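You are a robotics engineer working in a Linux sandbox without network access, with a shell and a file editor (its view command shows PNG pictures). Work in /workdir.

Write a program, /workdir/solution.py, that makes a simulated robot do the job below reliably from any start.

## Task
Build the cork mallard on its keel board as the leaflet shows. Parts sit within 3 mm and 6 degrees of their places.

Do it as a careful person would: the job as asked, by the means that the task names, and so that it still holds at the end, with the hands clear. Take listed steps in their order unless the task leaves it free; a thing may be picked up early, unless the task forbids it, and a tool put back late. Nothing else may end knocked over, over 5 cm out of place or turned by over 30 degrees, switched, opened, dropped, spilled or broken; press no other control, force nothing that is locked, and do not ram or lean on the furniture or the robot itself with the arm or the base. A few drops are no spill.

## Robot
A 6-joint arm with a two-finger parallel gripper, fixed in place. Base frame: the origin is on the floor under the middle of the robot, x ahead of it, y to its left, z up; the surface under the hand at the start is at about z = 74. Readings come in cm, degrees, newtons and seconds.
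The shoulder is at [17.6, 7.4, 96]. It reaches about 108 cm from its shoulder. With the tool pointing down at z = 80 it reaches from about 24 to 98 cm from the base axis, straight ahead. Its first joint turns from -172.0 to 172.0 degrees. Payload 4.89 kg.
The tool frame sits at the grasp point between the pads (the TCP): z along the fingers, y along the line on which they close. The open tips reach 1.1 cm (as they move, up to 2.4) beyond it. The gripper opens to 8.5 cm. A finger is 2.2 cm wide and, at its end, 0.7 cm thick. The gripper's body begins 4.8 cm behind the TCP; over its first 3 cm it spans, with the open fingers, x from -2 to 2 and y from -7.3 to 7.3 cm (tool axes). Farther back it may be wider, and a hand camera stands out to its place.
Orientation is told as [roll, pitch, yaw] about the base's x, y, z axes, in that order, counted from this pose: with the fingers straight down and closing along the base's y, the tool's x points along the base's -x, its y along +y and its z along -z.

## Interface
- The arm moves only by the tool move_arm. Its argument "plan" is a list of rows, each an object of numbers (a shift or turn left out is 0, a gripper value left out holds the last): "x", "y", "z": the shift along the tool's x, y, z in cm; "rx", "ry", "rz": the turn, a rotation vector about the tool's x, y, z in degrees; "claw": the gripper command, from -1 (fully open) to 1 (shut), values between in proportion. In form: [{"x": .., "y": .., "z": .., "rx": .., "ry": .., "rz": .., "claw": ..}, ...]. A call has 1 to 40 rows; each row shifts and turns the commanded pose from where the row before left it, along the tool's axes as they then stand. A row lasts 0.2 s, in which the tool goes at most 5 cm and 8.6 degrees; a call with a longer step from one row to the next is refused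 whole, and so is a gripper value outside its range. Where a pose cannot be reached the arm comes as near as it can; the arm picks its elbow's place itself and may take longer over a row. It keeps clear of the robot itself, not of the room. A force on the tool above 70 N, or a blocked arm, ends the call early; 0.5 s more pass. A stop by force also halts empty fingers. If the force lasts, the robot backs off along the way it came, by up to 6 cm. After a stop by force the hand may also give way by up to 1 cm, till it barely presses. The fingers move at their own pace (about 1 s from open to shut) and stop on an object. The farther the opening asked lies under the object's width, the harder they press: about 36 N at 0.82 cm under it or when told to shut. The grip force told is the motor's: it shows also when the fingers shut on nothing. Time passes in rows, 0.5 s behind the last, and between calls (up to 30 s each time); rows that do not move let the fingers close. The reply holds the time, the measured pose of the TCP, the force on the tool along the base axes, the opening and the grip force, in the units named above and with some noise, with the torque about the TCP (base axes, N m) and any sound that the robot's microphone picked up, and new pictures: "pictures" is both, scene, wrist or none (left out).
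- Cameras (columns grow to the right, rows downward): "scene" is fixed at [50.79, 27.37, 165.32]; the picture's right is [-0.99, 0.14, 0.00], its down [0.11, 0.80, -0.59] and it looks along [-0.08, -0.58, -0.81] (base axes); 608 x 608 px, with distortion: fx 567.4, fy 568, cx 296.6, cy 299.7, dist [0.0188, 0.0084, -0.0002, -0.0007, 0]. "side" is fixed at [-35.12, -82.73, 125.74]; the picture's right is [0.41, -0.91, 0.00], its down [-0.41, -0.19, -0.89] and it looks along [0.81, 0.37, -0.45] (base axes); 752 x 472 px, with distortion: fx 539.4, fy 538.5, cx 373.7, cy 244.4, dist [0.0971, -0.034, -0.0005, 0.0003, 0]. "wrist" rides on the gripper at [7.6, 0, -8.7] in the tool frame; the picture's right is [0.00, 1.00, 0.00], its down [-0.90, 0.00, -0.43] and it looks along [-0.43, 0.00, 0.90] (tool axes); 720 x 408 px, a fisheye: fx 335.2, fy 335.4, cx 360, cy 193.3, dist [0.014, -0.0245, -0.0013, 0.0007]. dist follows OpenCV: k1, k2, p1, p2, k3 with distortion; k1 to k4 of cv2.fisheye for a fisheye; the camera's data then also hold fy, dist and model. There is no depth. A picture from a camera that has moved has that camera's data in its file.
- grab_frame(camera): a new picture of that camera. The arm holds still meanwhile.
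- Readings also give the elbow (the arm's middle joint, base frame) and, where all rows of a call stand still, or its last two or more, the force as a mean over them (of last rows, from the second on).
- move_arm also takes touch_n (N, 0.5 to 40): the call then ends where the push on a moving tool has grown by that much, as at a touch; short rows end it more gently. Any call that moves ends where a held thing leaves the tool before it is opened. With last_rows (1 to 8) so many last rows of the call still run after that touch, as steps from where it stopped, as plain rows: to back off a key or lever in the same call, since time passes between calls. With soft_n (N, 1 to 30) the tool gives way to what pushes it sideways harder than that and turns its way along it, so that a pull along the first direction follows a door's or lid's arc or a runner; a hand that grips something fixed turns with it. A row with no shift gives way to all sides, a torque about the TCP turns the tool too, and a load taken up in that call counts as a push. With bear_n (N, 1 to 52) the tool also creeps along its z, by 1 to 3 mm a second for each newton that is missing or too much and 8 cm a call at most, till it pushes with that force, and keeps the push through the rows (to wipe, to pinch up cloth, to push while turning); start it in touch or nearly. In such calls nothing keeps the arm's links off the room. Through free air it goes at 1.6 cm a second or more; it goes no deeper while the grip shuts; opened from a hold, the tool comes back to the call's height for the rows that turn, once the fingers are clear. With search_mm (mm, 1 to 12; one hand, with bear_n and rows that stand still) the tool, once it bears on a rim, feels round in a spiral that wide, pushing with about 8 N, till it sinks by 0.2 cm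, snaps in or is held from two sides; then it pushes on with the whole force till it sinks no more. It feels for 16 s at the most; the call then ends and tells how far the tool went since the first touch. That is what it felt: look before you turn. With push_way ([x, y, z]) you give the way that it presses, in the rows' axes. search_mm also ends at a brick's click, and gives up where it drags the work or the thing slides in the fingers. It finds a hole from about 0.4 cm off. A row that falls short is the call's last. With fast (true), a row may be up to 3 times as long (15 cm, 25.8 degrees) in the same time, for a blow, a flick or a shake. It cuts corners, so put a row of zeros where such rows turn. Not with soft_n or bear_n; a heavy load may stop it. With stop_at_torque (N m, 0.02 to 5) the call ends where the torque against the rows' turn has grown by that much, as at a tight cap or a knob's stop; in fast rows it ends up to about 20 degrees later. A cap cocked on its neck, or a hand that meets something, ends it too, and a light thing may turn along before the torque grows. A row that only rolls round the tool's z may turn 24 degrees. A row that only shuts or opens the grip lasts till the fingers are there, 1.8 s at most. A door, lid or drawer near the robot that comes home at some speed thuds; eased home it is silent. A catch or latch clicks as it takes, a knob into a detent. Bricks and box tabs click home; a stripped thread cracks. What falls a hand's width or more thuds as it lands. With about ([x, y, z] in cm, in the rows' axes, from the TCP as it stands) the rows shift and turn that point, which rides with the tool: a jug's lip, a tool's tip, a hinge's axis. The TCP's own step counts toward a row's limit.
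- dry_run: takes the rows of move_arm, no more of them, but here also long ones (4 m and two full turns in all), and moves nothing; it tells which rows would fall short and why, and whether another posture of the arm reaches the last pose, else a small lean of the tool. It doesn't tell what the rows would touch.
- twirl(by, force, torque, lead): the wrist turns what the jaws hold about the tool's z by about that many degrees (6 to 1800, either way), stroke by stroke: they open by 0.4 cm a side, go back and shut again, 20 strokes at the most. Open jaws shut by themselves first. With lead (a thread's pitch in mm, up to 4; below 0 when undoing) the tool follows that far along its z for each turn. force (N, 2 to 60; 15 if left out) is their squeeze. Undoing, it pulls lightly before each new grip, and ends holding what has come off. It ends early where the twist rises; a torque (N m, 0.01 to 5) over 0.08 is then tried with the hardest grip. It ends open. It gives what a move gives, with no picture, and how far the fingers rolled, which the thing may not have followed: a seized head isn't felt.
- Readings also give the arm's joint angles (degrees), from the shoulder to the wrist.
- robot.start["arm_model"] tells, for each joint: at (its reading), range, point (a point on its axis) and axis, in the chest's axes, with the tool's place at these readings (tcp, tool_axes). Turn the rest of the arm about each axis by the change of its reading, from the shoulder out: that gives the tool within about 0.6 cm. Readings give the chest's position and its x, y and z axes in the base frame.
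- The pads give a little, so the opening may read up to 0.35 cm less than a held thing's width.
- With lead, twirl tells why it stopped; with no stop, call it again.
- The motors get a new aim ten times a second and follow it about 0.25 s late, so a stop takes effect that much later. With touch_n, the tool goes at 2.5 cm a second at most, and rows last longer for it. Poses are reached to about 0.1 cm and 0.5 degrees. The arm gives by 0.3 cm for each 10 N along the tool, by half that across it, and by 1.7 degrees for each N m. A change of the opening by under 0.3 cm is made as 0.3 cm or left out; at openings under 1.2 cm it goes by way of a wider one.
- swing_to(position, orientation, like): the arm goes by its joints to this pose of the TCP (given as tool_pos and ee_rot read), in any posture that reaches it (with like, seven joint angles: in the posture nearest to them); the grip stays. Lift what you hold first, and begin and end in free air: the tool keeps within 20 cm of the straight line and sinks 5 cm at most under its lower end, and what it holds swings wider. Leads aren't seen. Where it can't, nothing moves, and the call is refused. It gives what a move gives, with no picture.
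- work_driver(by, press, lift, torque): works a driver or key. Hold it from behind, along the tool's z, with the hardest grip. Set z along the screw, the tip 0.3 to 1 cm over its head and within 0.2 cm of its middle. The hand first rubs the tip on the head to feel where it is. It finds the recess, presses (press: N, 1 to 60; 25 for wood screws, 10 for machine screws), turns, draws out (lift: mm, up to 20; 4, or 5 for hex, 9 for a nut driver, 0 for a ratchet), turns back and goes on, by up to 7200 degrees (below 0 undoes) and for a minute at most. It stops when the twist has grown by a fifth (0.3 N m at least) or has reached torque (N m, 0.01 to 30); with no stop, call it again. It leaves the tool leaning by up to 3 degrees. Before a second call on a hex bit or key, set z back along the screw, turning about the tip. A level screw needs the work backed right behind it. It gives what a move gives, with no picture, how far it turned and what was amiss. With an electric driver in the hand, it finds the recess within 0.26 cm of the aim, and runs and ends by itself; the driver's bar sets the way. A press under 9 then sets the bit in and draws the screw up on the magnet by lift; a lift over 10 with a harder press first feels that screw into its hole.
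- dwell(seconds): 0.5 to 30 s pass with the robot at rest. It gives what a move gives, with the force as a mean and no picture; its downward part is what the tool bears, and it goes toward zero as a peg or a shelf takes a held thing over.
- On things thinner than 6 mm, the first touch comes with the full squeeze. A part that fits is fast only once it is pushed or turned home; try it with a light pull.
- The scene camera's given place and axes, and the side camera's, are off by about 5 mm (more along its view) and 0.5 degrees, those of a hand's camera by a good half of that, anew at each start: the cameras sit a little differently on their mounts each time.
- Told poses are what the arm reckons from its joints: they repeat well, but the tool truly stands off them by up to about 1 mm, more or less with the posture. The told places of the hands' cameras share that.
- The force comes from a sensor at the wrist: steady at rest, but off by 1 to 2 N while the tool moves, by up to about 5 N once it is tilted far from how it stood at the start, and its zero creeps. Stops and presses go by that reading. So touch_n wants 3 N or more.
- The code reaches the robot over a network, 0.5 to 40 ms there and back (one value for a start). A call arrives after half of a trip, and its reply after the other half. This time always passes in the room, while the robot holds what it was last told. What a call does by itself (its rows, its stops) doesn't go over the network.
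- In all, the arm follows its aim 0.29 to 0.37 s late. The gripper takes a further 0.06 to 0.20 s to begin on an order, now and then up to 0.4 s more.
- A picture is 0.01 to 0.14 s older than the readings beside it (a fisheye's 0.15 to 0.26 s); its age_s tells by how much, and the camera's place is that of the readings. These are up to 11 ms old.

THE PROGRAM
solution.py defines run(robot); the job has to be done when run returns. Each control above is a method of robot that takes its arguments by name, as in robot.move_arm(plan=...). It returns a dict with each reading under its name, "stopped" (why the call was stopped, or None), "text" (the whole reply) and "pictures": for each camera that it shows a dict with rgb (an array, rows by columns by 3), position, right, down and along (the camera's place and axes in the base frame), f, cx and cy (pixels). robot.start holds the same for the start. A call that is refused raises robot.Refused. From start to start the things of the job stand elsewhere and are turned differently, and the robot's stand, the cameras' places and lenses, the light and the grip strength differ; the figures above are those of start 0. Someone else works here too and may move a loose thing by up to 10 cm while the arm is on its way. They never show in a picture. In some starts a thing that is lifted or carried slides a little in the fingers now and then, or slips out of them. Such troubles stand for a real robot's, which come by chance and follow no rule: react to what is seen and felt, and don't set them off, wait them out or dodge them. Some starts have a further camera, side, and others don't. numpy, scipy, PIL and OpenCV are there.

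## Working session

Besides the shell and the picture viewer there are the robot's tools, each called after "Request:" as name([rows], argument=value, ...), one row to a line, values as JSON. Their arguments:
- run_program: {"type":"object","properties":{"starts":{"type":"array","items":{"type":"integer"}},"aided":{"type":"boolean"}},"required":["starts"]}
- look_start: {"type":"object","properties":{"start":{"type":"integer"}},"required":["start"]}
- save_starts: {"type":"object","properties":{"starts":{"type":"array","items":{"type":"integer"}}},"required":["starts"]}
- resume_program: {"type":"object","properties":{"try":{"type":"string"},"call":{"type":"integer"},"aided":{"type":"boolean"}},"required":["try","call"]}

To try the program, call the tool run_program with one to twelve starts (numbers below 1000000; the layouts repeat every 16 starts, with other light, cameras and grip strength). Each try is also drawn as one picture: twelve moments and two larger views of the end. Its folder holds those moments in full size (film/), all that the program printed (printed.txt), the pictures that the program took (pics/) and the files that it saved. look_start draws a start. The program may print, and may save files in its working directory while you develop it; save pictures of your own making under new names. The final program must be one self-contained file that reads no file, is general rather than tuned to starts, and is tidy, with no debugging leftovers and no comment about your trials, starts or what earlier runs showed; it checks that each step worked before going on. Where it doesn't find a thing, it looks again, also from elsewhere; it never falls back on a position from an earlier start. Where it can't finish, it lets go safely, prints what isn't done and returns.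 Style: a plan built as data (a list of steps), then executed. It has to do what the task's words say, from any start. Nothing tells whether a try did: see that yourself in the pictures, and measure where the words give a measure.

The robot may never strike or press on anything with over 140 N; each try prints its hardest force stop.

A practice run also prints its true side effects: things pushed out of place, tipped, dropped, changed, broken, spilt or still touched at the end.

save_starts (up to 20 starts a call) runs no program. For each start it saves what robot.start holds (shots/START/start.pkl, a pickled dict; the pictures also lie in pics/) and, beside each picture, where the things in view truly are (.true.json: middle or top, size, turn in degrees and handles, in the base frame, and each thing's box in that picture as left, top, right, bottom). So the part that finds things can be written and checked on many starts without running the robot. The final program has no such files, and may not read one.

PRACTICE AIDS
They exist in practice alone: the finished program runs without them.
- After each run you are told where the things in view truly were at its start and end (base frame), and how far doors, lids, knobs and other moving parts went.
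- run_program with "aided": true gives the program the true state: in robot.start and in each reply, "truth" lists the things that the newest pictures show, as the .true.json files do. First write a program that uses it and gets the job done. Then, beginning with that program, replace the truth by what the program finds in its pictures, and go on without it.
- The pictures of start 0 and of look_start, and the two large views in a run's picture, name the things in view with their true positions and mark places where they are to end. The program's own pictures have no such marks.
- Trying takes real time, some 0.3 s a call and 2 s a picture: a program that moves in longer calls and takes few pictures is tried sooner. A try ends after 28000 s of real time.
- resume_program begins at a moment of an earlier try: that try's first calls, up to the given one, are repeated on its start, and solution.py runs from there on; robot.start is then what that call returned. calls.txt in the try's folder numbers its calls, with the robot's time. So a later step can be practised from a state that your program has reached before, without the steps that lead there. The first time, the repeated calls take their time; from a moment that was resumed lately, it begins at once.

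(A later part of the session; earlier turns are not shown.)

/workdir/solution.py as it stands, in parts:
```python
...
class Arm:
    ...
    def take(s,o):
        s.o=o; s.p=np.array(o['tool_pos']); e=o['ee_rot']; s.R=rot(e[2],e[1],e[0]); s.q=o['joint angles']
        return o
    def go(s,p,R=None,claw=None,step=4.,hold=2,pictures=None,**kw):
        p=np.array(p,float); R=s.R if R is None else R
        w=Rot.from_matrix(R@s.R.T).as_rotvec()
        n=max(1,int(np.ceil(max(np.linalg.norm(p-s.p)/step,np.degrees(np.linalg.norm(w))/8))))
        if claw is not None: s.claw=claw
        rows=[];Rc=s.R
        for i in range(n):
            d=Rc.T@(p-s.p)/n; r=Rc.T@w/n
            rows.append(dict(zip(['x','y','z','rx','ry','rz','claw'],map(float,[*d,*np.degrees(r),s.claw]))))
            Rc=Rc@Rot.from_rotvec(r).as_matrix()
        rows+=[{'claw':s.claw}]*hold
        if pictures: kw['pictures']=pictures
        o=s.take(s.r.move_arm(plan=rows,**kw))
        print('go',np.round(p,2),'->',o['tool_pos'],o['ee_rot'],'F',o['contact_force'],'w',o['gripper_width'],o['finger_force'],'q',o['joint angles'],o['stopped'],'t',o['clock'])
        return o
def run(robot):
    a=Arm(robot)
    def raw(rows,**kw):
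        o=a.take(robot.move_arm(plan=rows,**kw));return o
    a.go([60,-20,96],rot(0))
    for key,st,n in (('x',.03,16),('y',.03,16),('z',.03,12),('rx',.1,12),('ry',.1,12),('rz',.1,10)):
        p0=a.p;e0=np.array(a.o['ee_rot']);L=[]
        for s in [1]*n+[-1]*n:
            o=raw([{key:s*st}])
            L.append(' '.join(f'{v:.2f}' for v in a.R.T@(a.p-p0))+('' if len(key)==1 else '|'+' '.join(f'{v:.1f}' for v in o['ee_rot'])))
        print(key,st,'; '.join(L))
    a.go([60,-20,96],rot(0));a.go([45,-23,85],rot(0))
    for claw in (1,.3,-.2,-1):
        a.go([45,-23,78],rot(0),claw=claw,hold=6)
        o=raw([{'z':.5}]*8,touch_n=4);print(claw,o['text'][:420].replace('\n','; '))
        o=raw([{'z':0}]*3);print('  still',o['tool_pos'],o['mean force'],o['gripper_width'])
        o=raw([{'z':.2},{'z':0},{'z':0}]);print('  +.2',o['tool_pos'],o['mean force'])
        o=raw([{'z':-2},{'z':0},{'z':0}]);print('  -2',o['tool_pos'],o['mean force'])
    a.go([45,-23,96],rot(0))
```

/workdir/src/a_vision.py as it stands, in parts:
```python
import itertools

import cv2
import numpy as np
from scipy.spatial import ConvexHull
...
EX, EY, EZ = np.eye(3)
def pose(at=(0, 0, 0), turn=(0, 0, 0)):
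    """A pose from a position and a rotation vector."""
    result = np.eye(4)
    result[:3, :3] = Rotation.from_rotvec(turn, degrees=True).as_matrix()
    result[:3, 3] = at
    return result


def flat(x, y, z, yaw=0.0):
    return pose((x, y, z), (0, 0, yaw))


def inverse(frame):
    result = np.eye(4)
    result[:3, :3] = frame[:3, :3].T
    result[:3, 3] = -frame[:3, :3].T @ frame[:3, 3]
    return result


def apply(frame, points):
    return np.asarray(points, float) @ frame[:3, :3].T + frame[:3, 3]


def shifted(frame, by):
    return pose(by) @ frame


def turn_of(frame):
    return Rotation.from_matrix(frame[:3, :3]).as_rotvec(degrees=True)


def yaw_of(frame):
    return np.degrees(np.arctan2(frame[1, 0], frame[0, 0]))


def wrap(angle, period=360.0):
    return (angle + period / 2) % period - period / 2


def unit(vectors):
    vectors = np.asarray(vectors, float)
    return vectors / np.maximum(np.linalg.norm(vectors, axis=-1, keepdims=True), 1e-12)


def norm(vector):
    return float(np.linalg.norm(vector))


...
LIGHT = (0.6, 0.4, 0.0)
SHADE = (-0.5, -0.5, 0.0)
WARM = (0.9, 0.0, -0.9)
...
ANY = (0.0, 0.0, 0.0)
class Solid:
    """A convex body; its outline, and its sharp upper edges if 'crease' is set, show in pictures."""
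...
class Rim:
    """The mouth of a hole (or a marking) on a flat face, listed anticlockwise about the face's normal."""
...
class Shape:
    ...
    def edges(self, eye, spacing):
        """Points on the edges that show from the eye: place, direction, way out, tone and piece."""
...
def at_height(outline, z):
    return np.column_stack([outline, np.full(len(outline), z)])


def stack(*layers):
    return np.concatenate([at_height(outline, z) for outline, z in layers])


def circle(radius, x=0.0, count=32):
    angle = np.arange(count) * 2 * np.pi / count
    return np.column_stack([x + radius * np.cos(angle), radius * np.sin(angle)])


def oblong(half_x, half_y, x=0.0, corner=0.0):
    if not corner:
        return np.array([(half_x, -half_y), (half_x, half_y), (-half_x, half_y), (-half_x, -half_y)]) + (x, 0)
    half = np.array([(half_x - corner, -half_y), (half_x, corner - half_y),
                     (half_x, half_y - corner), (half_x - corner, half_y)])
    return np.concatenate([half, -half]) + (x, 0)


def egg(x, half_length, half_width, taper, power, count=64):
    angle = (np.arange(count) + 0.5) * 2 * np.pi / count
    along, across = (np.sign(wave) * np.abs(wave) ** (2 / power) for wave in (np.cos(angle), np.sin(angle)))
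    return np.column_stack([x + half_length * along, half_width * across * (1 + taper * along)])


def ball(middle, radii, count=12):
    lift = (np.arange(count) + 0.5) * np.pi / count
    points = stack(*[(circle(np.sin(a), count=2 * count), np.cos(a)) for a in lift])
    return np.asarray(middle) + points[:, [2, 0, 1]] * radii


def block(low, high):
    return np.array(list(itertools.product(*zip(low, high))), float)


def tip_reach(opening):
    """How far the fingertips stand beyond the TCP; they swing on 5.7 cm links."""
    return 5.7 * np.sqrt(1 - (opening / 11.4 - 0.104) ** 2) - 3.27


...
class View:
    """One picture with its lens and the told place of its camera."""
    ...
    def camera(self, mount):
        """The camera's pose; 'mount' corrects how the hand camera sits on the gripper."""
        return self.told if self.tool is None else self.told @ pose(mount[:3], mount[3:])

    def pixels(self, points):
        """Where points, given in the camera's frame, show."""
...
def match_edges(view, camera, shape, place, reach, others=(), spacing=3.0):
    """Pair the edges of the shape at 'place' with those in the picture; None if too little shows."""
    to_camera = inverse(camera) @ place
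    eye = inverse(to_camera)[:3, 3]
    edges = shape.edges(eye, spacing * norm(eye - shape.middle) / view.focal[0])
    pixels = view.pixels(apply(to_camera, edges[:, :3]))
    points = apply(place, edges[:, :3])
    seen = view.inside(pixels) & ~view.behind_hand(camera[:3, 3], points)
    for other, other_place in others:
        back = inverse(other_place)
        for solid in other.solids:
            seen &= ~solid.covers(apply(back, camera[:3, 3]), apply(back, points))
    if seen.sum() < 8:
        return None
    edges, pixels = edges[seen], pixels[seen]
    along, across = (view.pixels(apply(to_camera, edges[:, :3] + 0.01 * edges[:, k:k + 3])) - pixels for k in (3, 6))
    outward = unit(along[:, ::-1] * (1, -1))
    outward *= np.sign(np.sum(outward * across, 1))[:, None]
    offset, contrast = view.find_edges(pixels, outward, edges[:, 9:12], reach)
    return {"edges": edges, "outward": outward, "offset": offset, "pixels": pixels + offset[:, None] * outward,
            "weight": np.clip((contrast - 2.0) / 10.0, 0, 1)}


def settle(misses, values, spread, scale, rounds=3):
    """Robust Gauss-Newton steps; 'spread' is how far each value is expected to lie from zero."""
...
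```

View /workdir/v/a.png

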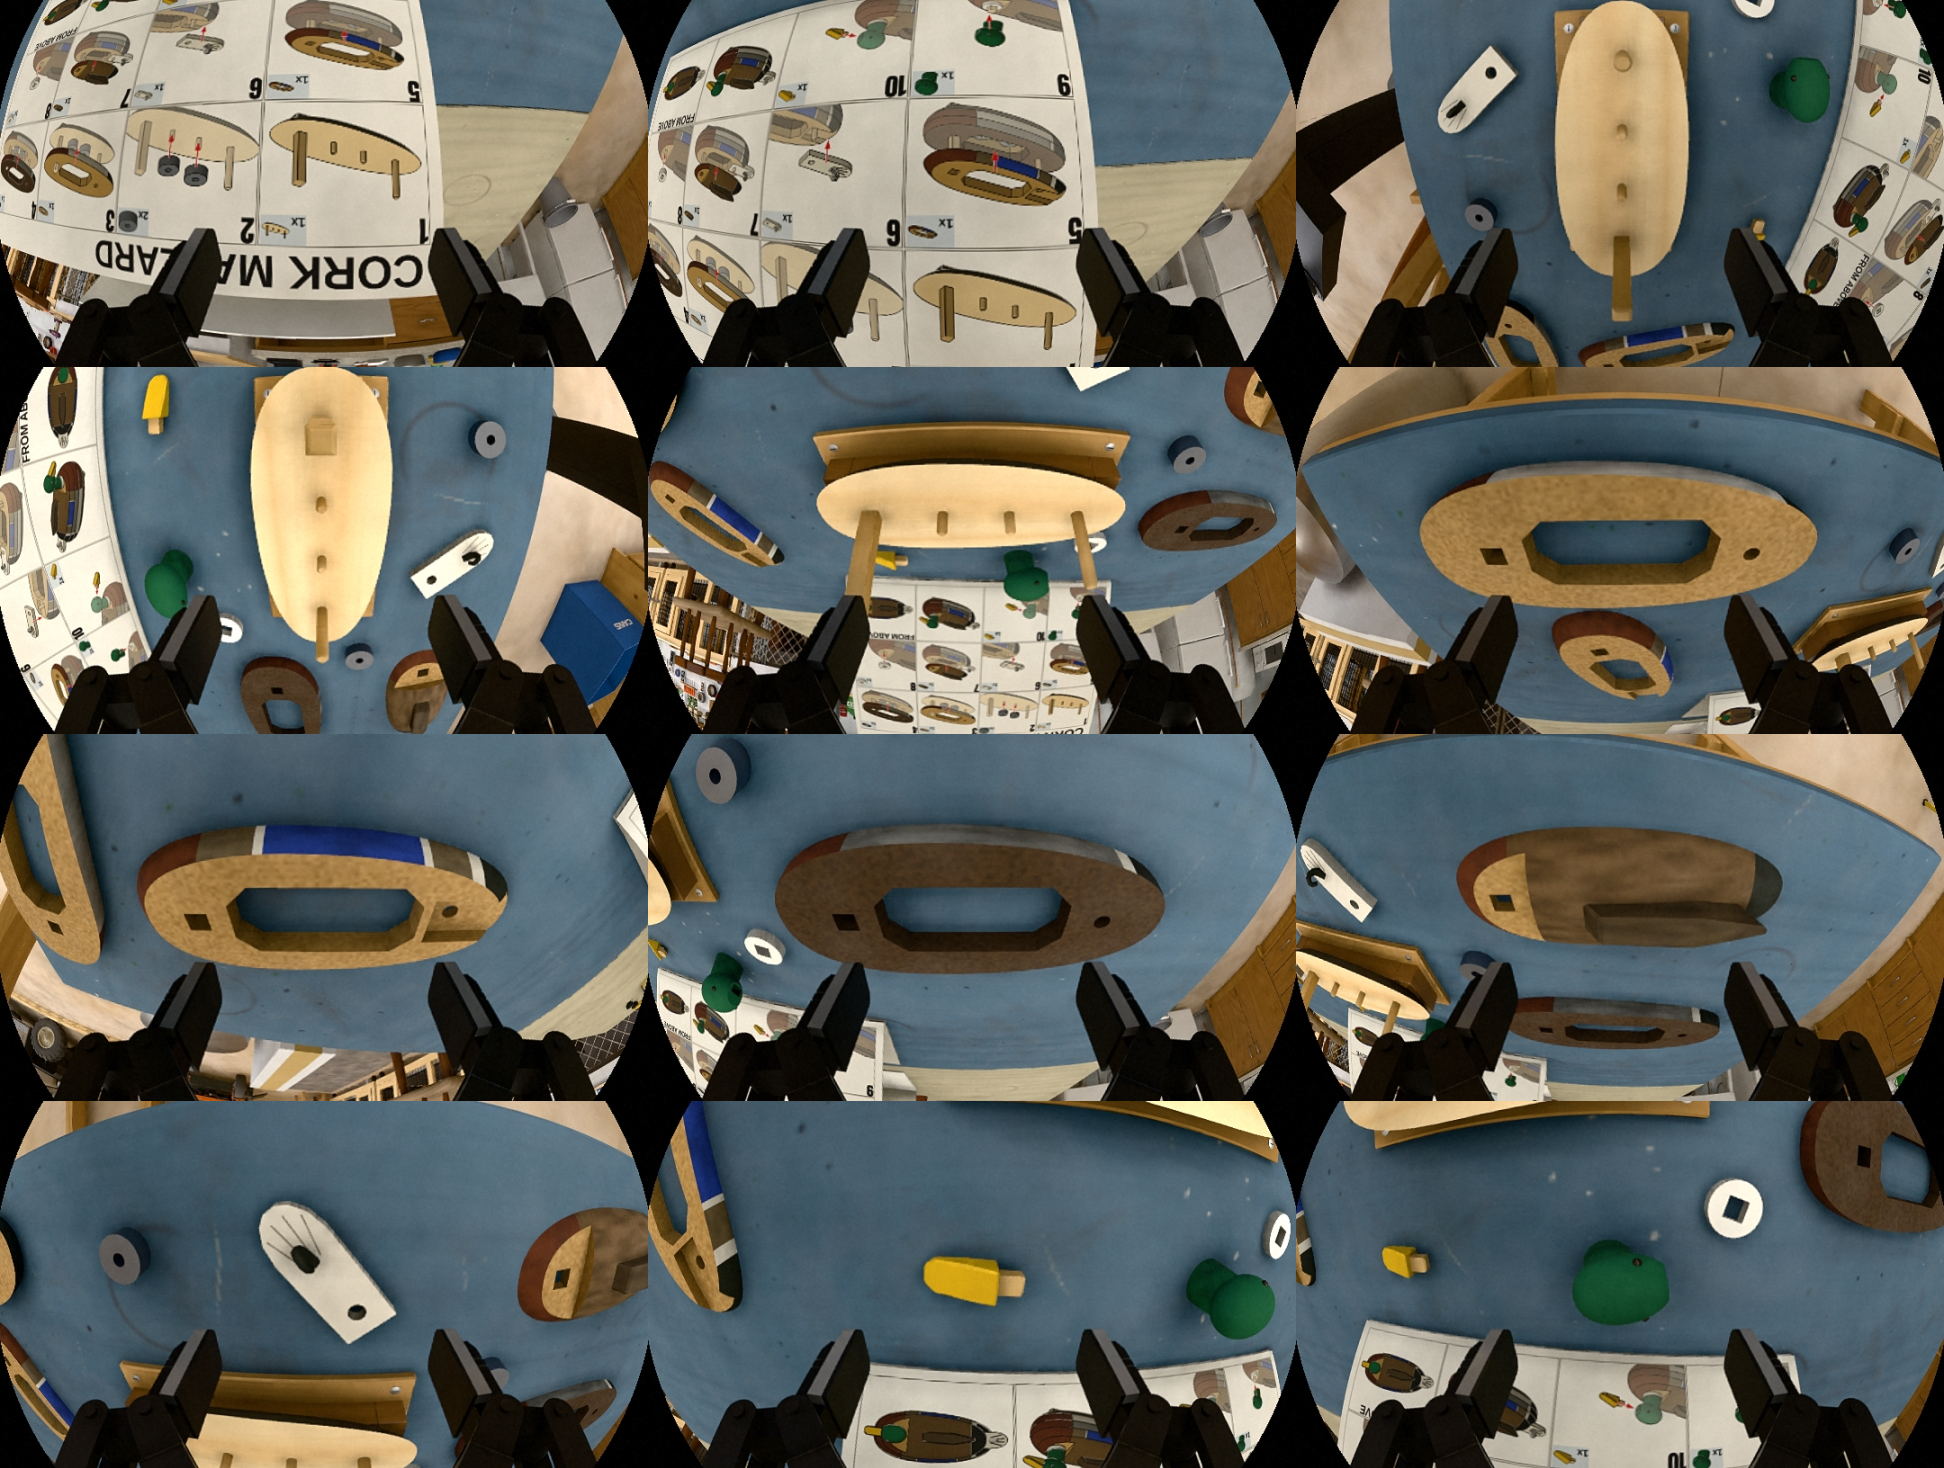

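```bash
cd /workdir && cat >> src/a_vision.py <<'EOF'


class Fit(NamedTuple):
    place: np.ndarray
    score: float
    mount: np.ndarray


def fit_shape(shape, place, views, mount, spread, reaches, pivot=None, others=(), mount_spread=(0,) * 6):
    """Move the shape from 'place' till its edges lie on those in the views.

    'spread' tells how freely it shifts and turns in the axes of 'pivot' (its own, if left out), and 'reaches'
    how many pixels away edges are sought in each round. The score is the share of its edges that were found.
    """
    pivot = place if pivot is None else pivot
    own = inverse(pivot) @ place
    spread = np.concatenate([spread, mount_spread]).astype(float)
    values = np.zeros(12)

    def state(trial):
        return pivot @ pose(trial[:3], trial[3:6]) @ own, mount + trial[6:]

    def matches(reach):
        now, seat = state(values)
        pairs = [(view, match_edges(view, view.camera(seat), shape, now, reach, others)) for view in views]
        return [(view, match) for view, match in pairs if match]

    def misses(trial):
        now, seat = state(trial)
        miss = [np.sum((view.pixels(apply(inverse(view.camera(seat)) @ now, match["points"])) - match["pixels"])
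                       * match["outward"], 1) for view, match in pairs]
        return np.concatenate(miss), np.concatenate([match["weight"] for _, match in pairs])

    for reach in reaches:
        pairs = matches(reach)
        if pairs:
            values = settle(misses, values, spread, max(0.7, reach / 2.5))
    found = [np.minimum(2 * match["weight"], 1) * np.exp(-0.5 * match["offset"] ** 2) for _, match in matches(3)]
    now, seat = state(values)
    return Fit(now, float(np.concatenate(found + [np.zeros(4)]).mean()), seat)
EOF
python - <<'EOF'
import re
p='/workdir/src/a_vision.py'
s=open(p).read()
s=s.replace("import itertools\n","import itertools\nfrom dataclasses import dataclass, field\nfrom typing import NamedTuple\n")
s=s.replace('return {"edges": edges, "outward"','return {"edges": edges, "points": edges[:, :3], "outward"')
open(p,'w').write(s)
EOF
cat > src/b_parts.py <<'EOF'


# ---------------------------------------------------------------- the kit

# Each part has x toward the duck's breast, z up and its underside at z = 0.
DOWN = pose(turn=(0, 180, 0))
POST_X, DOWEL_X = 8.0, -8.0
POST_TOP, DOWEL_TOP, PEG_TOP = 8.55, 6.06, 1.75
KEEL_HEIGHT = 4.25


def hand_at(x, y, z, heading):
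    """The tool pointing down; its camera looks along the heading."""
    return flat(x, y, z, heading) @ DOWN


def pin(outline, x, height):
    slim = outline * (1 - 0.13 / np.abs(outline).max())
    return stack((outline + (x, 0), 0), (outline + (x, 0), height - 0.17), (slim + (x, 0), height))


def keel_shape():
    board = stack((egg(0.2, 12.27, 5.3), 0), (egg(0.2, 11.87, 5.0), -0.6))
    return Shape(Solid(board, LIGHT, LIGHT, keep=lambda at: at[:, 2] > -0.01),
                 Solid(pin(oblong(0.69, 0.69), POST_X, POST_TOP), ANY),
                 Solid(pin(circle(0.5), DOWEL_X, DOWEL_TOP), ANY),
                 Solid(pin(circle(0.4), 2.4, PEG_TOP), SHADE),
                 Solid(pin(circle(0.4), -2.6, PEG_TOP), SHADE))


def ring_shape(top, bottom, height, tone, notched=False):
    pieces = [Solid(stack((top, height), (bottom, 0)), ANY, tone,
                    keep=lambda at: (at[:, 2] < 0.01) | (at[:, 0] > -9.5) | (not notched)),
              Rim(at_height(oblong(0.757, 0.757, POST_X), height)),
              Rim(at_height(circle(0.55, DOWEL_X), 0.76 if notched else height)),
              Rim(at_height(oblong(5.7, 2.8, 0.1, 1.4), height), WARM)]
    if notched:
        pieces.append(Rim(at_height([(-10, -1.87), (-6.2, -1.87), (-6.2, 1.87), (-10, 1.87)], height), closed=False))
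    return Shape(*pieces)


def back_shape():
    shelf = egg(-0.28, 10.21, 4.18)
    ridge = [(x, side * half, z) for side in (-1, 1) for x, half, z in
             ((2.4, 1.1, 2.0), (1.5, 1.1, 3.5), (-4.5, 1.1, 3.5), (-4.5, 1.1, 2.0), (-8.8, 0.3, 3.3), (-8.0, 0.45, 2.0))]
    return Shape(Solid(stack((egg(0.2, 11.41, 4.91), 0), (shelf, 0.94)), ANY, keep=lambda at: at[:, 2] < 0.01),
                 Rim(at_height(oblong(0.75, 0.75, POST_X), 0.94)),
                 Rim(at_height(shelf[np.r_[10:-12:-1]], 0.94), closed=False),
                 Solid(ridge))


def tail_shape():
    half = np.array([(1.61, 1.8), (-5.18, 1.8), (-6.48, 1.55), (-7.4, 1.0), (-7.79, 0.4)])
    outline = np.concatenate([half, half[::-1] * (1, -1)])
    return Shape(Solid(stack((outline, 0), (outline, 1.0)), LIGHT, LIGHT), Rim(at_height(circle(0.545), 1.0)),
                 Solid(block((-5.7, -0.36, 1.0), (-3.8, 0.36, 3.0))))


def disc_shape(radius, height, hole, tone):
    return Shape(Solid(stack((circle(radius), 0), (circle(radius), height)), tone, LIGHT), Rim(at_height(hole, height)))


def head_shape():
    skull = ball((0.85, 0, 3.83), (2.98, 2.02, 2.18), 16)
    face = np.column_stack([np.full(32, 3.42), circle(0.506) * (2.02, 2.18) + (0, 3.83)])
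    socket = np.column_stack([np.full(4, 3.42), oblong(0.635, 0.42) + (0, 3.44)])
    eyes = [Solid(ball((1.93, side * 1.72, 4.48), (0.27,) * 3, 5), (0.3, -1.2, 0)) for side in (-1, 1)]
    return Shape(Solid(np.concatenate([skull[skull[:, 0] < 3.35], face]), ANY),
                 Solid(stack((circle(1.83), 0), (circle(1.68), 3.0)), ANY, keep=lambda at: at[:, 2] < 2.5),
                 Rim(socket, (0, 1.5, 0), (0, 1.5, 0), EX), *eyes)


def bill_shape():
    sections = ((0, 1.0, 1.82), (2.0, 1.06, 1.09), (3.37, 0.99, 0.65), (3.93, 0.51, 0.47))
    body = [(x, side * (half - cut), z) for x, half, top in sections for side in (-1, 1)
            for z, cut in ((0.12, 0.08), (0.2, 0), (top - 0.08, 0), (top, 0.08))]
    tenon = [(x, side * (0.6 - cut), 0.876 + level * (0.38 - cut)) for x, cut in ((0, 0), (-1.38, 0), (-1.5, 0.12))
             for side in (-1, 1) for level in (-1, 1)]
    return Shape(Solid(body, (1, 0, -0.4)), Solid(tenon, (1, 0, -0.4), LIGHT, keep=lambda at: at[:, 0] < -0.01))


class Grip(NamedTuple):
    """Where the fingertips' middle stands on a part, and how wide the part is there."""
    tips: np.ndarray
    width: float


def grips(spots, width, headings=(0, 180)):
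    return [Grip(hand_at(*spot, heading), width) for spot in spots for heading in headings]


@dataclass(eq=False)
class Kind:
    name: str
    shape: Shape
    grips: list
    turns: tuple = (0,)


KEEL = Kind("keel board", keel_shape(), [])
WEIGHT = Kind("ballast weight", disc_shape(1.7, 1.38, circle(0.45), ANY), grips([(0, 0, 0.25)], 3.4, [0]),
              tuple(range(0, 360, 15)))
TAN_RING = Kind("tan cork ring", ring_shape(egg(0.2, 12.99, 5.6), egg(0, 12.2, 5.25), 1.8, WARM),
                grips([(0, 4.2, 0.3), (0, -4.2, 0.3)], 2.8))
DARK_RING = Kind("dark cork ring", ring_shape(egg(0.18, 12.77, 5.51), egg(0.2, 12.95, 5.6), 1.75, ANY),
                 grips([(0, 4.2, 0.3), (0, -4.2, 0.3)], 2.8))
NOTCHED_RING = Kind("notched cork ring", ring_shape(egg(0.05, 11.51, 4.9), egg(0.17, 12.92, 5.48), 1.75, WARM, True),
                    grips([(0, 4.1, 0.3), (0, -4.1, 0.3)], 2.6))
TAIL = Kind("tail board", tail_shape(), grips([(-4.9, 0, 0.2)], 3.6, (180, 0)))
BACK = Kind("cork back", back_shape(), grips([(-0.5, 0, 2.3)], 2.2, (180, 0)))
COLLAR = Kind("neck collar", disc_shape(1.96, 0.92, oblong(0.755, 0.755), LIGHT), grips([(0, 0, 0.2)], 3.92, [0]),
              (0, 90, 180, 270))
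HEAD = Kind("mallard head", head_shape(), grips([(1.0, 0, 2.6)], 4.04, (180, 0)))
BILL = Kind("bill", bill_shape(), grips([(1.6, 0, 0.3)], 2.1, (180, 0)))
EOF
sed -i 's/def egg(x, half_length, half_width, taper, power, count=64)/def egg(x, half_length, half_width, taper=0.12, power=2.4, count=64)/' src/a_vision.py
cat > src/c_arm.py <<'EOF'


# ---------------------------------------------------------------- the arm

FULL_OPENING = 8.5


def tool_pose(reading):
    result = pose(reading["tool_pos"])
    result[:3, :3] = Rotation.from_euler("xyz", reading["ee_rot"], degrees=True).as_matrix() @ DOWN[:3, :3]
    return result


def behind_tips(tips, opening):
    """The tool's pose when its fingertips stand at 'tips'."""
    return tips @ pose((0, 0, -tip_reach(opening)))


class Arm:
    """Keeps track of the commanded pose, and turns poses into rows."""

    def __init__(self, robot):
        self.robot = robot
        model = robot.start["arm_model"]
        chest = np.asarray(robot.start["chest position"], float)
        points, axes = np.asarray(model["point"]) + chest, np.asarray(model["axis"])
        self.base = points[0]
        self.length = sum(norm(np.cross(points[b] - points[a], axes[1])) for a, b in ((1, 3), (3, 4)))
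        self.offset = (points[6] - points[0]) @ axes[1]
        self.link = abs((points[6] - points[5]) @ axes[5])
        self.hand = (model["tcp"] + chest - points[5]) @ axes[6]
        self.roll_limit = model["range"][6][1] - 3
        self.claw = 1 - 2 * min(robot.start["gripper_width"] / FULL_OPENING, 1)
        self.read(robot.start)
        self.aim = self.tool

    def read(self, reading):
        self.reading = reading
        self.tool = tool_pose(reading)
        self.opening = reading["gripper_width"]
        self.force = np.asarray(reading["contact_force"], float)

    def joints(self, tool):
        """For a tool pose: how much reach is left (cm), the first joint's angle and the last one's."""
        wrist = tool[:3, 3] - self.hand * tool[:3, 2] - self.base
        swing = np.arctan2(wrist[1], wrist[0]) - np.arcsin(min(self.offset / np.hypot(*wrist[:2]), 1))
        axis = np.array([-np.sin(swing), np.cos(swing), 0])
        link = unit(np.cross(axis, tool[:3, 2]))
        spare = self.length - norm(np.cross(wrist + self.link * link, axis))
        return spare, np.degrees(swing), np.degrees(np.arctan2(-link @ tool[:3, 1], link @ tool[:3, 0]))

    def reaches(self, tool):
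        spare, _, roll = self.joints(tool)
        return spare > 0.6 and abs(roll) < self.roll_limit

    def heading(self, tool):
        """The tool's heading, counted so that the last joint stays in its range between any two, and its lean."""
        lean = np.cross(-EZ, tool[:3, 2])
        lean = unit(lean) * np.degrees(np.arccos(np.clip(-tool[2, 2], -1, 1)))
        _, swing, roll = self.joints(tool)
        return swing - roll + wrap(yaw_of(pose(turn=-lean) @ tool @ DOWN) - swing + roll), lean

    def between(self, first, last, step=4.5):
        """Poses on the straight way from the first (left out) to the last, a row apart."""
        start, end = (np.hstack([tool[:3, 3], *self.heading(tool)]) for tool in (first, last))
        change = end - start
        count = int(np.ceil(max(norm(change[:3]) / step, (abs(change[3]) + norm(change[4:])) / 8.2, 1e-3)))
        return [pose(at[:3], at[4:]) @ hand_at(0, 0, 0, at[3]) for at in np.linspace(start, end, count + 1)[1:]]

    def follow(self, poses, opening=None, still=1, pictures=None, **options):
        """Go through the poses, a row each; False if the arm was stopped on the way."""
        if opening is not None:
            self.claw = float(np.clip(1 - 2 * opening / FULL_OPENING, -1, 1))
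        poses = list(poses)
        poses += [poses[-1] if poses else self.aim] * still
        for first in range(0, len(poses), 40):
            rows = []
            for target in poses[first:first + 40]:
                step = inverse(self.aim) @ target
                amounts = map(float, np.round([*step[:3, 3], *turn_of(step), self.claw], 5))
                rows.append(dict(zip(("x", "y", "z", "rx", "ry", "rz", "claw"), amounts)))
                self.aim = target
            if pictures and first + 40 >= len(poses):
                options["pictures"] = pictures
            self.read(self.robot.move_arm(plan=rows, **options))
            if self.reading["stopped"]:
                self.aim = self.tool
                return False
        return True

    def move(self, *targets, step=4.5, **options):
        poses = []
        for first, last in zip((self.aim,) + targets, targets):
            poses += self.between(first, last, step)
        return self.follow(poses, **options)

    def trim(self):
        """In free air, take the commanded pose to lie within the arm's usual error of the measured one."""
        shift, turn = self.tool[:3, 3] - self.aim[:3, 3], turn_of(self.tool @ inverse(self.aim))
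        aim = pose(turn=turn - np.clip(turn, -0.28, 0.28)) @ self.aim
        aim[:3, 3] = self.aim[:3, 3] + shift - np.clip(shift, -0.07, 0.07)
        self.aim = aim

    def view(self):
        """A new picture of the hand camera."""
        self.follow([], still=2, pictures="wrist")
        return View(self.reading["pictures"]["wrist"], self.tool, self.opening)
EOF
cat > proto.py <<'EOF'


# ======== prototype
def overlay(name,view,mount,items):
    im=cv2.resize(np.clip(view.rgb,0,255).astype(np.uint8)[:,:,::-1],None,fx=2,fy=2,interpolation=cv2.INTER_CUBIC)
    for shape,place in items:
        m=match_edges(view,view.camera(mount),shape,place,3)
        if m is None: continue
        p=m['pixels']-m['offset'][:,None]*m['outward']
        for q,o,w in zip(p,m['offset'],m['weight']):
            col=(0,0,255) if w<.1 else (0,255,0) if abs(o)<.7 else (255,0,255)
            cv2.circle(im,tuple(np.round(((q+.5)*2-.5)*16).astype(int)),20,col,-1,cv2.LINE_AA,4)
    overlay.n+=1
    cv2.putText(im,f'{overlay.n} {name}',(200,30),0,1,(0,255,255),2)
    cv2.imwrite(f'o{overlay.n:03d}.jpg',im)
overlay.n=0
def P(T): return f'{np.round(T[:3,3],2)} {np.round(turn_of(T),1)}'
def run(robot):
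    np.set_printoptions(suppress=True,linewidth=200)
    arm=Arm(robot); print(arm.length,arm.offset,arm.link,arm.hand,arm.joints(arm.tool))
    orig=robot.move_arm
    def logged(**kw):
        o=orig(**kw)
        extra=[l for l in o['text'].split('\n') if l.split(':')[0] not in ('clock','tool_pos','ee_rot','contact_force','ft_torque','gripper_width','finger_force','joint angles','elbow','chest position','chest axes','mean force')]
        print('   ',len(kw['plan']),{k:v for k,v in kw.items() if k!='plan'},o['clock'],o['tool_pos'],o['ee_rot'],'F',o['contact_force'],'w',o['gripper_width'],o['finger_force'],o['stopped'],[e[:150] for e in extra if 'truth' not in e[:10] and 'pics/' not in e])
        return o
    class R: move_arm=staticmethod(logged)
    arm.robot=R
    truth=robot.start['truth']
    def find(name,k=0):
        t=[t for t in truth if t['name']==name]
        return t[k]
    t=find('keel board'); K=flat(*t['centre'][:2],78.25,t['yaw'])@flat(-.15,0,0)
    def travel(T,z=95,**kw):
        up=arm.aim.copy();up[2,3]=max(z,up[2,3]);ov=T.copy();ov[2,3]=max(z,T[2,3])
        arm.move(up,ov,T,**kw);arm.trim()
    views=[]
    for h,x,z in ((0,3,12),(90,0,13),(-90,0,13),(180,-3,12)):
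        T=K@hand_at(x,0,z,h)
        if not arm.reaches(T): T=T@pose(turn=(0,0,15))
        travel(T,90);views.append(arm.view())
    f=fit_shape(KEEL.shape,K,views,np.zeros(6),(1,1,1,0,0,3),(16,10,6,4,3,2,2),mount_spread=(.4,.4,.4,.5,.5,.5))
    print('keel',P(f.place),f.score,f.mount.round(2))
    K=f.place
    arm.move(behind_tips(K@hand_at(-.1,0,10,180),0),opening=0,still=3)
    arm.move(behind_tips(K@hand_at(-.1,0,2,180),0))
    arm.move(behind_tips(K@hand_at(-.1,0,-1.5,180),0),step=.2,touch_n=4)
    K[2,3]=arm.tool[2,3]-tip_reach(arm.opening)
    arm.move(K@hand_at(-2,0,6,180));views.append(arm.view())
    f=fit_shape(KEEL.shape,K,views,f.mount,(1,1,0,0,0,3),(16,10,6,4,3,2,2),mount_spread=(1,1,1,1,1,1))
    print('keel',P(f.place),f.score,f.mount.round(2))
    K,mount=f.place,f.mount
    for v in views: overlay('keel',v,mount,[(KEEL.shape,K)])
    table=K[2,3]-KEEL_HEIGHT
    built=[(KEEL.shape,K)]
    plan=[(WEIGHT,0,0,(2.4,0,0),PEG_TOP),(WEIGHT,1,0,(-2.6,0,0),PEG_TOP),(TAN_RING,0,-.1,(0,0,0),POST_TOP),(DARK_RING,0,-.1,(0,0,1.8),POST_TOP),(NOTCHED_RING,0,-.1,(0,0,3.55),POST_TOP),
      (TAIL,0,3.15,(-8,0,4.3),DOWEL_TOP),(BACK,0,-.1,(0,0,5.3),POST_TOP),(COLLAR,0,0,(8,0,6.2),POST_TOP),(HEAD,0,-.7,(8,0,7.1),POST_TOP),(BILL,0,-1.3,(11.42,0,9.66),None)]
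    for kind,k,off,seat,top in plan:
        print('==',kind.name)
        t=find(kind.name,k); place=flat(*t['centre'][:2],table,t['yaw'])@flat(off,0,0)
        S=K@pose(seat)
        for g in kind.grips:
            if arm.reaches(place@g.tips@pose((0,0,-10))) and arm.reaches(S@g.tips): break
        else: print('no grip');continue
        wide=g.width+(2 if g.width>3 else 1.6)
        travel(shifted(behind_tips(place@g.tips,g.width),(0,0,6)),opening=8.5);v=arm.view()
        f=fit_shape(kind.shape,place,[v],mount,(1,1,0,0,0,8 if kind is not WEIGHT else 0),(14,8,5,3,2,2))
        overlay(kind.name,v,mount,[(kind.shape,f.place)]);print('table',P(inverse(place)@f.place),f.score)
        place=f.place;G=behind_tips(place@g.tips,g.width)
        arm.move(shifted(G,(0,0,3.5)),opening=wide,still=3);arm.trim()
        arm.move(G,step=.5,touch_n=6)
        arm.follow([],opening=0);arm.follow([],still=2)
        hold=inverse(arm.tool)@place
        def in_hand(hold,tag,others=()):
            v=arm.view();tips=arm.tool@pose((0,0,tip_reach(arm.opening)-.5))
            f=fit_shape(kind.shape,arm.tool@hold,[v],mount,(.3,.1,.05,2,2,3),(8,5,3,2,2),tips,others)
            overlay(kind.name+tag,v,mount,[(kind.shape,f.place)]);print(tag,P(inverse(arm.tool@hold)@f.place),f.score)
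            return inverse(arm.tool)@f.place
        hold=in_hand(hold,' gripped')
        arm.move(shifted(G,(0,0,4)));hold=in_hand(hold,' lifted')
        way=np.array([0,0,-1.]) if top else -K[:3,0]
        depth=top-seat[2] if top else 1.5
        T=S@inverse(hold)
        hover=shifted(T,-way*(depth+1))
        travel(hover,97);hold=in_hand(hold,' hover')
        T=S@inverse(hold)
        arm.move(shifted(T,-way*(depth+.4)));arm.trim()
        print('err',P(inverse(S)@arm.tool@hold))
        arm.move(shifted(T,way*.6),step=.25,touch_n=8)
        print('end',P(inverse(S)@arm.tool@hold))
        hold=in_hand(hold,' seated');print('end',P(inverse(S)@arm.tool@hold))
        arm.follow([],opening=arm.opening+1.0,still=3)
        arm.move(shifted(arm.aim,(0,0,6)));arm.follow([],opening=8.5)
        v=arm.view();f=fit_shape(kind.shape,S,[v],mount,(.3,.3,.3,1,1,3),(8,5,3,2,2))
        overlay(kind.name+' done',v,mount,[(kind.shape,f.place)]);print('done',P(inverse(S)@f.place),f.score)
        if kind is HEAD: 
            arm.move(K@hand_at(10,0,16,180));v=arm.view();f=fit_shape(kind.shape,S,[v],mount,(.3,.3,.3,1,1,3),(8,5,3,2,2))
            overlay(kind.name+' done',v,mount,[(kind.shape,f.place)]);print('done',P(inverse(S)@f.place),f.score)
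    arm.move(shifted(arm.aim,(0,0,8)))
EOF
cat src/a_vision.py src/b_parts.py src/c_arm.py proto.py > solution.py && python -c "import solution"
```

```text
(no output)
```

Request:
run_program(starts=[0], aided=true)

```text
start 0: the program ran to its end; ended at 353 s after 196 calls; force stops 0; side effects: none; picture: runs/006_start0/film.png
truly, at the start (base frame, cm): ballast weight middle [62.9, -28.4, 74.7], turned -105.0 degrees; ballast weight middle [37.1, -39.1, 74.7], turned 10.0 degrees; tan cork ring middle [17.7, -57.4, 74.9], turned -135.0 degrees; dark cork ring middle [79.8, -26.0, 74.9], turned -133.0 degrees; notched cork ring middle [33.2, -72.1, 74.9], turned 154.0 degrees; tail board middle [47.0, -31.1, 75.5], turned -7.0 degrees; cork back middle [64.0, -13.1, 75.8], turned -127.0 degrees; neck collar middle [71.0, -42.5, 74.4], turned 29.0 degrees; mallard head middle [68.5, -50.8, 76.9], turned 54.0 degrees; bill middle [55.8, -62.7, 74.9], turned -140.0 degrees; keel board middle [53.0, -44.5, 80.9], turned -135.0 degrees
truly, at the end (base frame, cm): ballast weight middle [62.8, -28.3, 74.7], turned -105.0 degrees; ballast weight middle [55.1, -42.6, 78.9], turned -134.0 degrees; tan cork ring middle [53.1, -44.5, 79.1], turned -134.0 degrees; dark cork ring middle [53.0, -44.6, 80.9], turned -134.0 degrees; notched cork ring middle [33.1, -72.7, 74.9], turned 156.0 degrees; tail board middle [61.0, -36.6, 83.2], turned -135.0 degrees; cork back middle [53.0, -44.7, 84.4], turned -135.0 degrees; neck collar middle [72.0, -42.7, 74.4], turned 85.0 degrees; mallard head middle [66.6, -42.3, 75.9], turned -91.0 degrees; bill middle [45.3, -62.2, 75.0], turned -156.0 degrees; keel board middle [53.0, -44.6, 80.9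], turned -135.0 degrees; leaflet middle [76.7, -66.6, 87.3], turned -139.0 degrees
76.75] [-0.1, 0.0, 40.4] F [0.2, 0.5, -0.4] w 2.06 35.3 None ["joints allow a turn about the tool's z of: [270.0, -70.0]"]
 gripped [-0.03 -0.01  0.01] [0.  0.2 0.1] 0.7541211571042001
    2 {} 335.8 [55.57, -62.99, 80.73] [-0.1, 0.0, 40.4] F [0.7, 0.7, -1.3] w 2.06 35.9 None ["joints allow a turn about the tool's z of: [270.0, -70.0]"]
    2 {'pictures': 'wrist'} 336.8 [55.58, -62.99, 80.71] [-0.1, 0.0, 40.4] F [0.6, 0.6, -1.3] w 2.06 35.8 None ["joints allow a turn about the tool's z of: [270.0, -70.0]"]
 lifted [-0.02  0.02  0.  ] [ 0.  -0.   0.2] 0.7612399401920694
    11 {} 339.7 [42.35, -55.39, 90.64] [0.1, 0.2, 44.6] F [0.5, 0.1, 0.2] w 2.06 35.9 None ["joints allow a turn about the tool's z of: [280.0, -60.0]"]
    2 {'pictures': 'wrist'} 340.7 [42.35, -55.39, 90.67] [0.1, 0.2, 44.6] F [0.3, -0.2, 0.2] w 2.06 35.7 None ["joints allow a turn about the tool's z of: [280.0, -60.0]"]
 hover [ 0.03 -0.01  0.01] [ 0.  -0.5  0.1] 0.7381440700602234
    2 {} 341.7 [42.75, -54.91, 90.68] [0.1, -0.5, 44.6] F [0.7, 0.2, -0.2] w 2.06 35.7 None ["joints allow a turn about the tool's z of: [280.0, -60.0]"]
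err [ 1.82 -0.03  0.05] [-0.1  0.2  0.1]
    12 {'touch_n': 8} 344.8 [44.57, -53.16, 90.72] [0.1, -0.5, 44.6] F [0.1, 0.3, -0.2] w 2.06 35.7 None ["joints allow a turn about the tool's z of: [280.0, -60.0]"]
end [-0.7   0.01  0.09] [-0.1  0.2  0.1]
    2 {'pictures': 'wrist'} 345.8 [44.56, -53.17, 90.72] [0.1, -0.5, 44.6] F [0.2, 0.2, -0.3] w 2.06 35.9 None ["joints allow a turn about the tool's z of: [280.0, -60.0]"]
 seated [ 0.02  0.   -0.  ] [ 0.1 -0.1 -0.1] 0.7577662091089
end [-0.67  0.02  0.09] [ 0.   0.1 -0. ]
    3 {} 347.4 [44.56, -53.17, 90.72] [0.1, -0.5, 44.6] F [0.2, 0.2, -0.2] w 3.04 0.0 None ["joints allow a turn about the tool's z of: [280.0, -60.0]", 'heard: thud']
    3 {} 348.6 [44.57, -53.17, 96.68] [0.1, -0.5, 44.6] F [0.6, 0.6, -1.0] w 3.08 0.0 None ["joints allow a turn about the tool's z of: [280.0, -60.0]"]
    1 {} 350.2 [44.57, -53.17, 96.68] [0.1, -0.5, 44.6] F [0.9, 0.7, -0.8] w 8.5 0.1 None ["joints allow a turn about the tool's z of: [280.0, -60.0]"]
    2 {'pictures': 'wrist'} 351.3 [44.57, -53.17, 96.68] [0.1, -0.5, 44.6] F [0.9, 0.6, -0.8] w 8.5 0.1 None ["joints allow a turn about the tool's z of: [280.0, -60.0]"]
done [-0.05  0.02 -0.05] [-0.  -0.  -0.1] 0.11095658745160084
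    3 {} 352.5 [44.57, -53.16, 104.69] [0.1, -0.5, 44.6] F [0.1, 0.0, 0.0] w 8.5 0.1 None ["joints allow a turn about the tool's z of: [280.0, -60.0]"]
```

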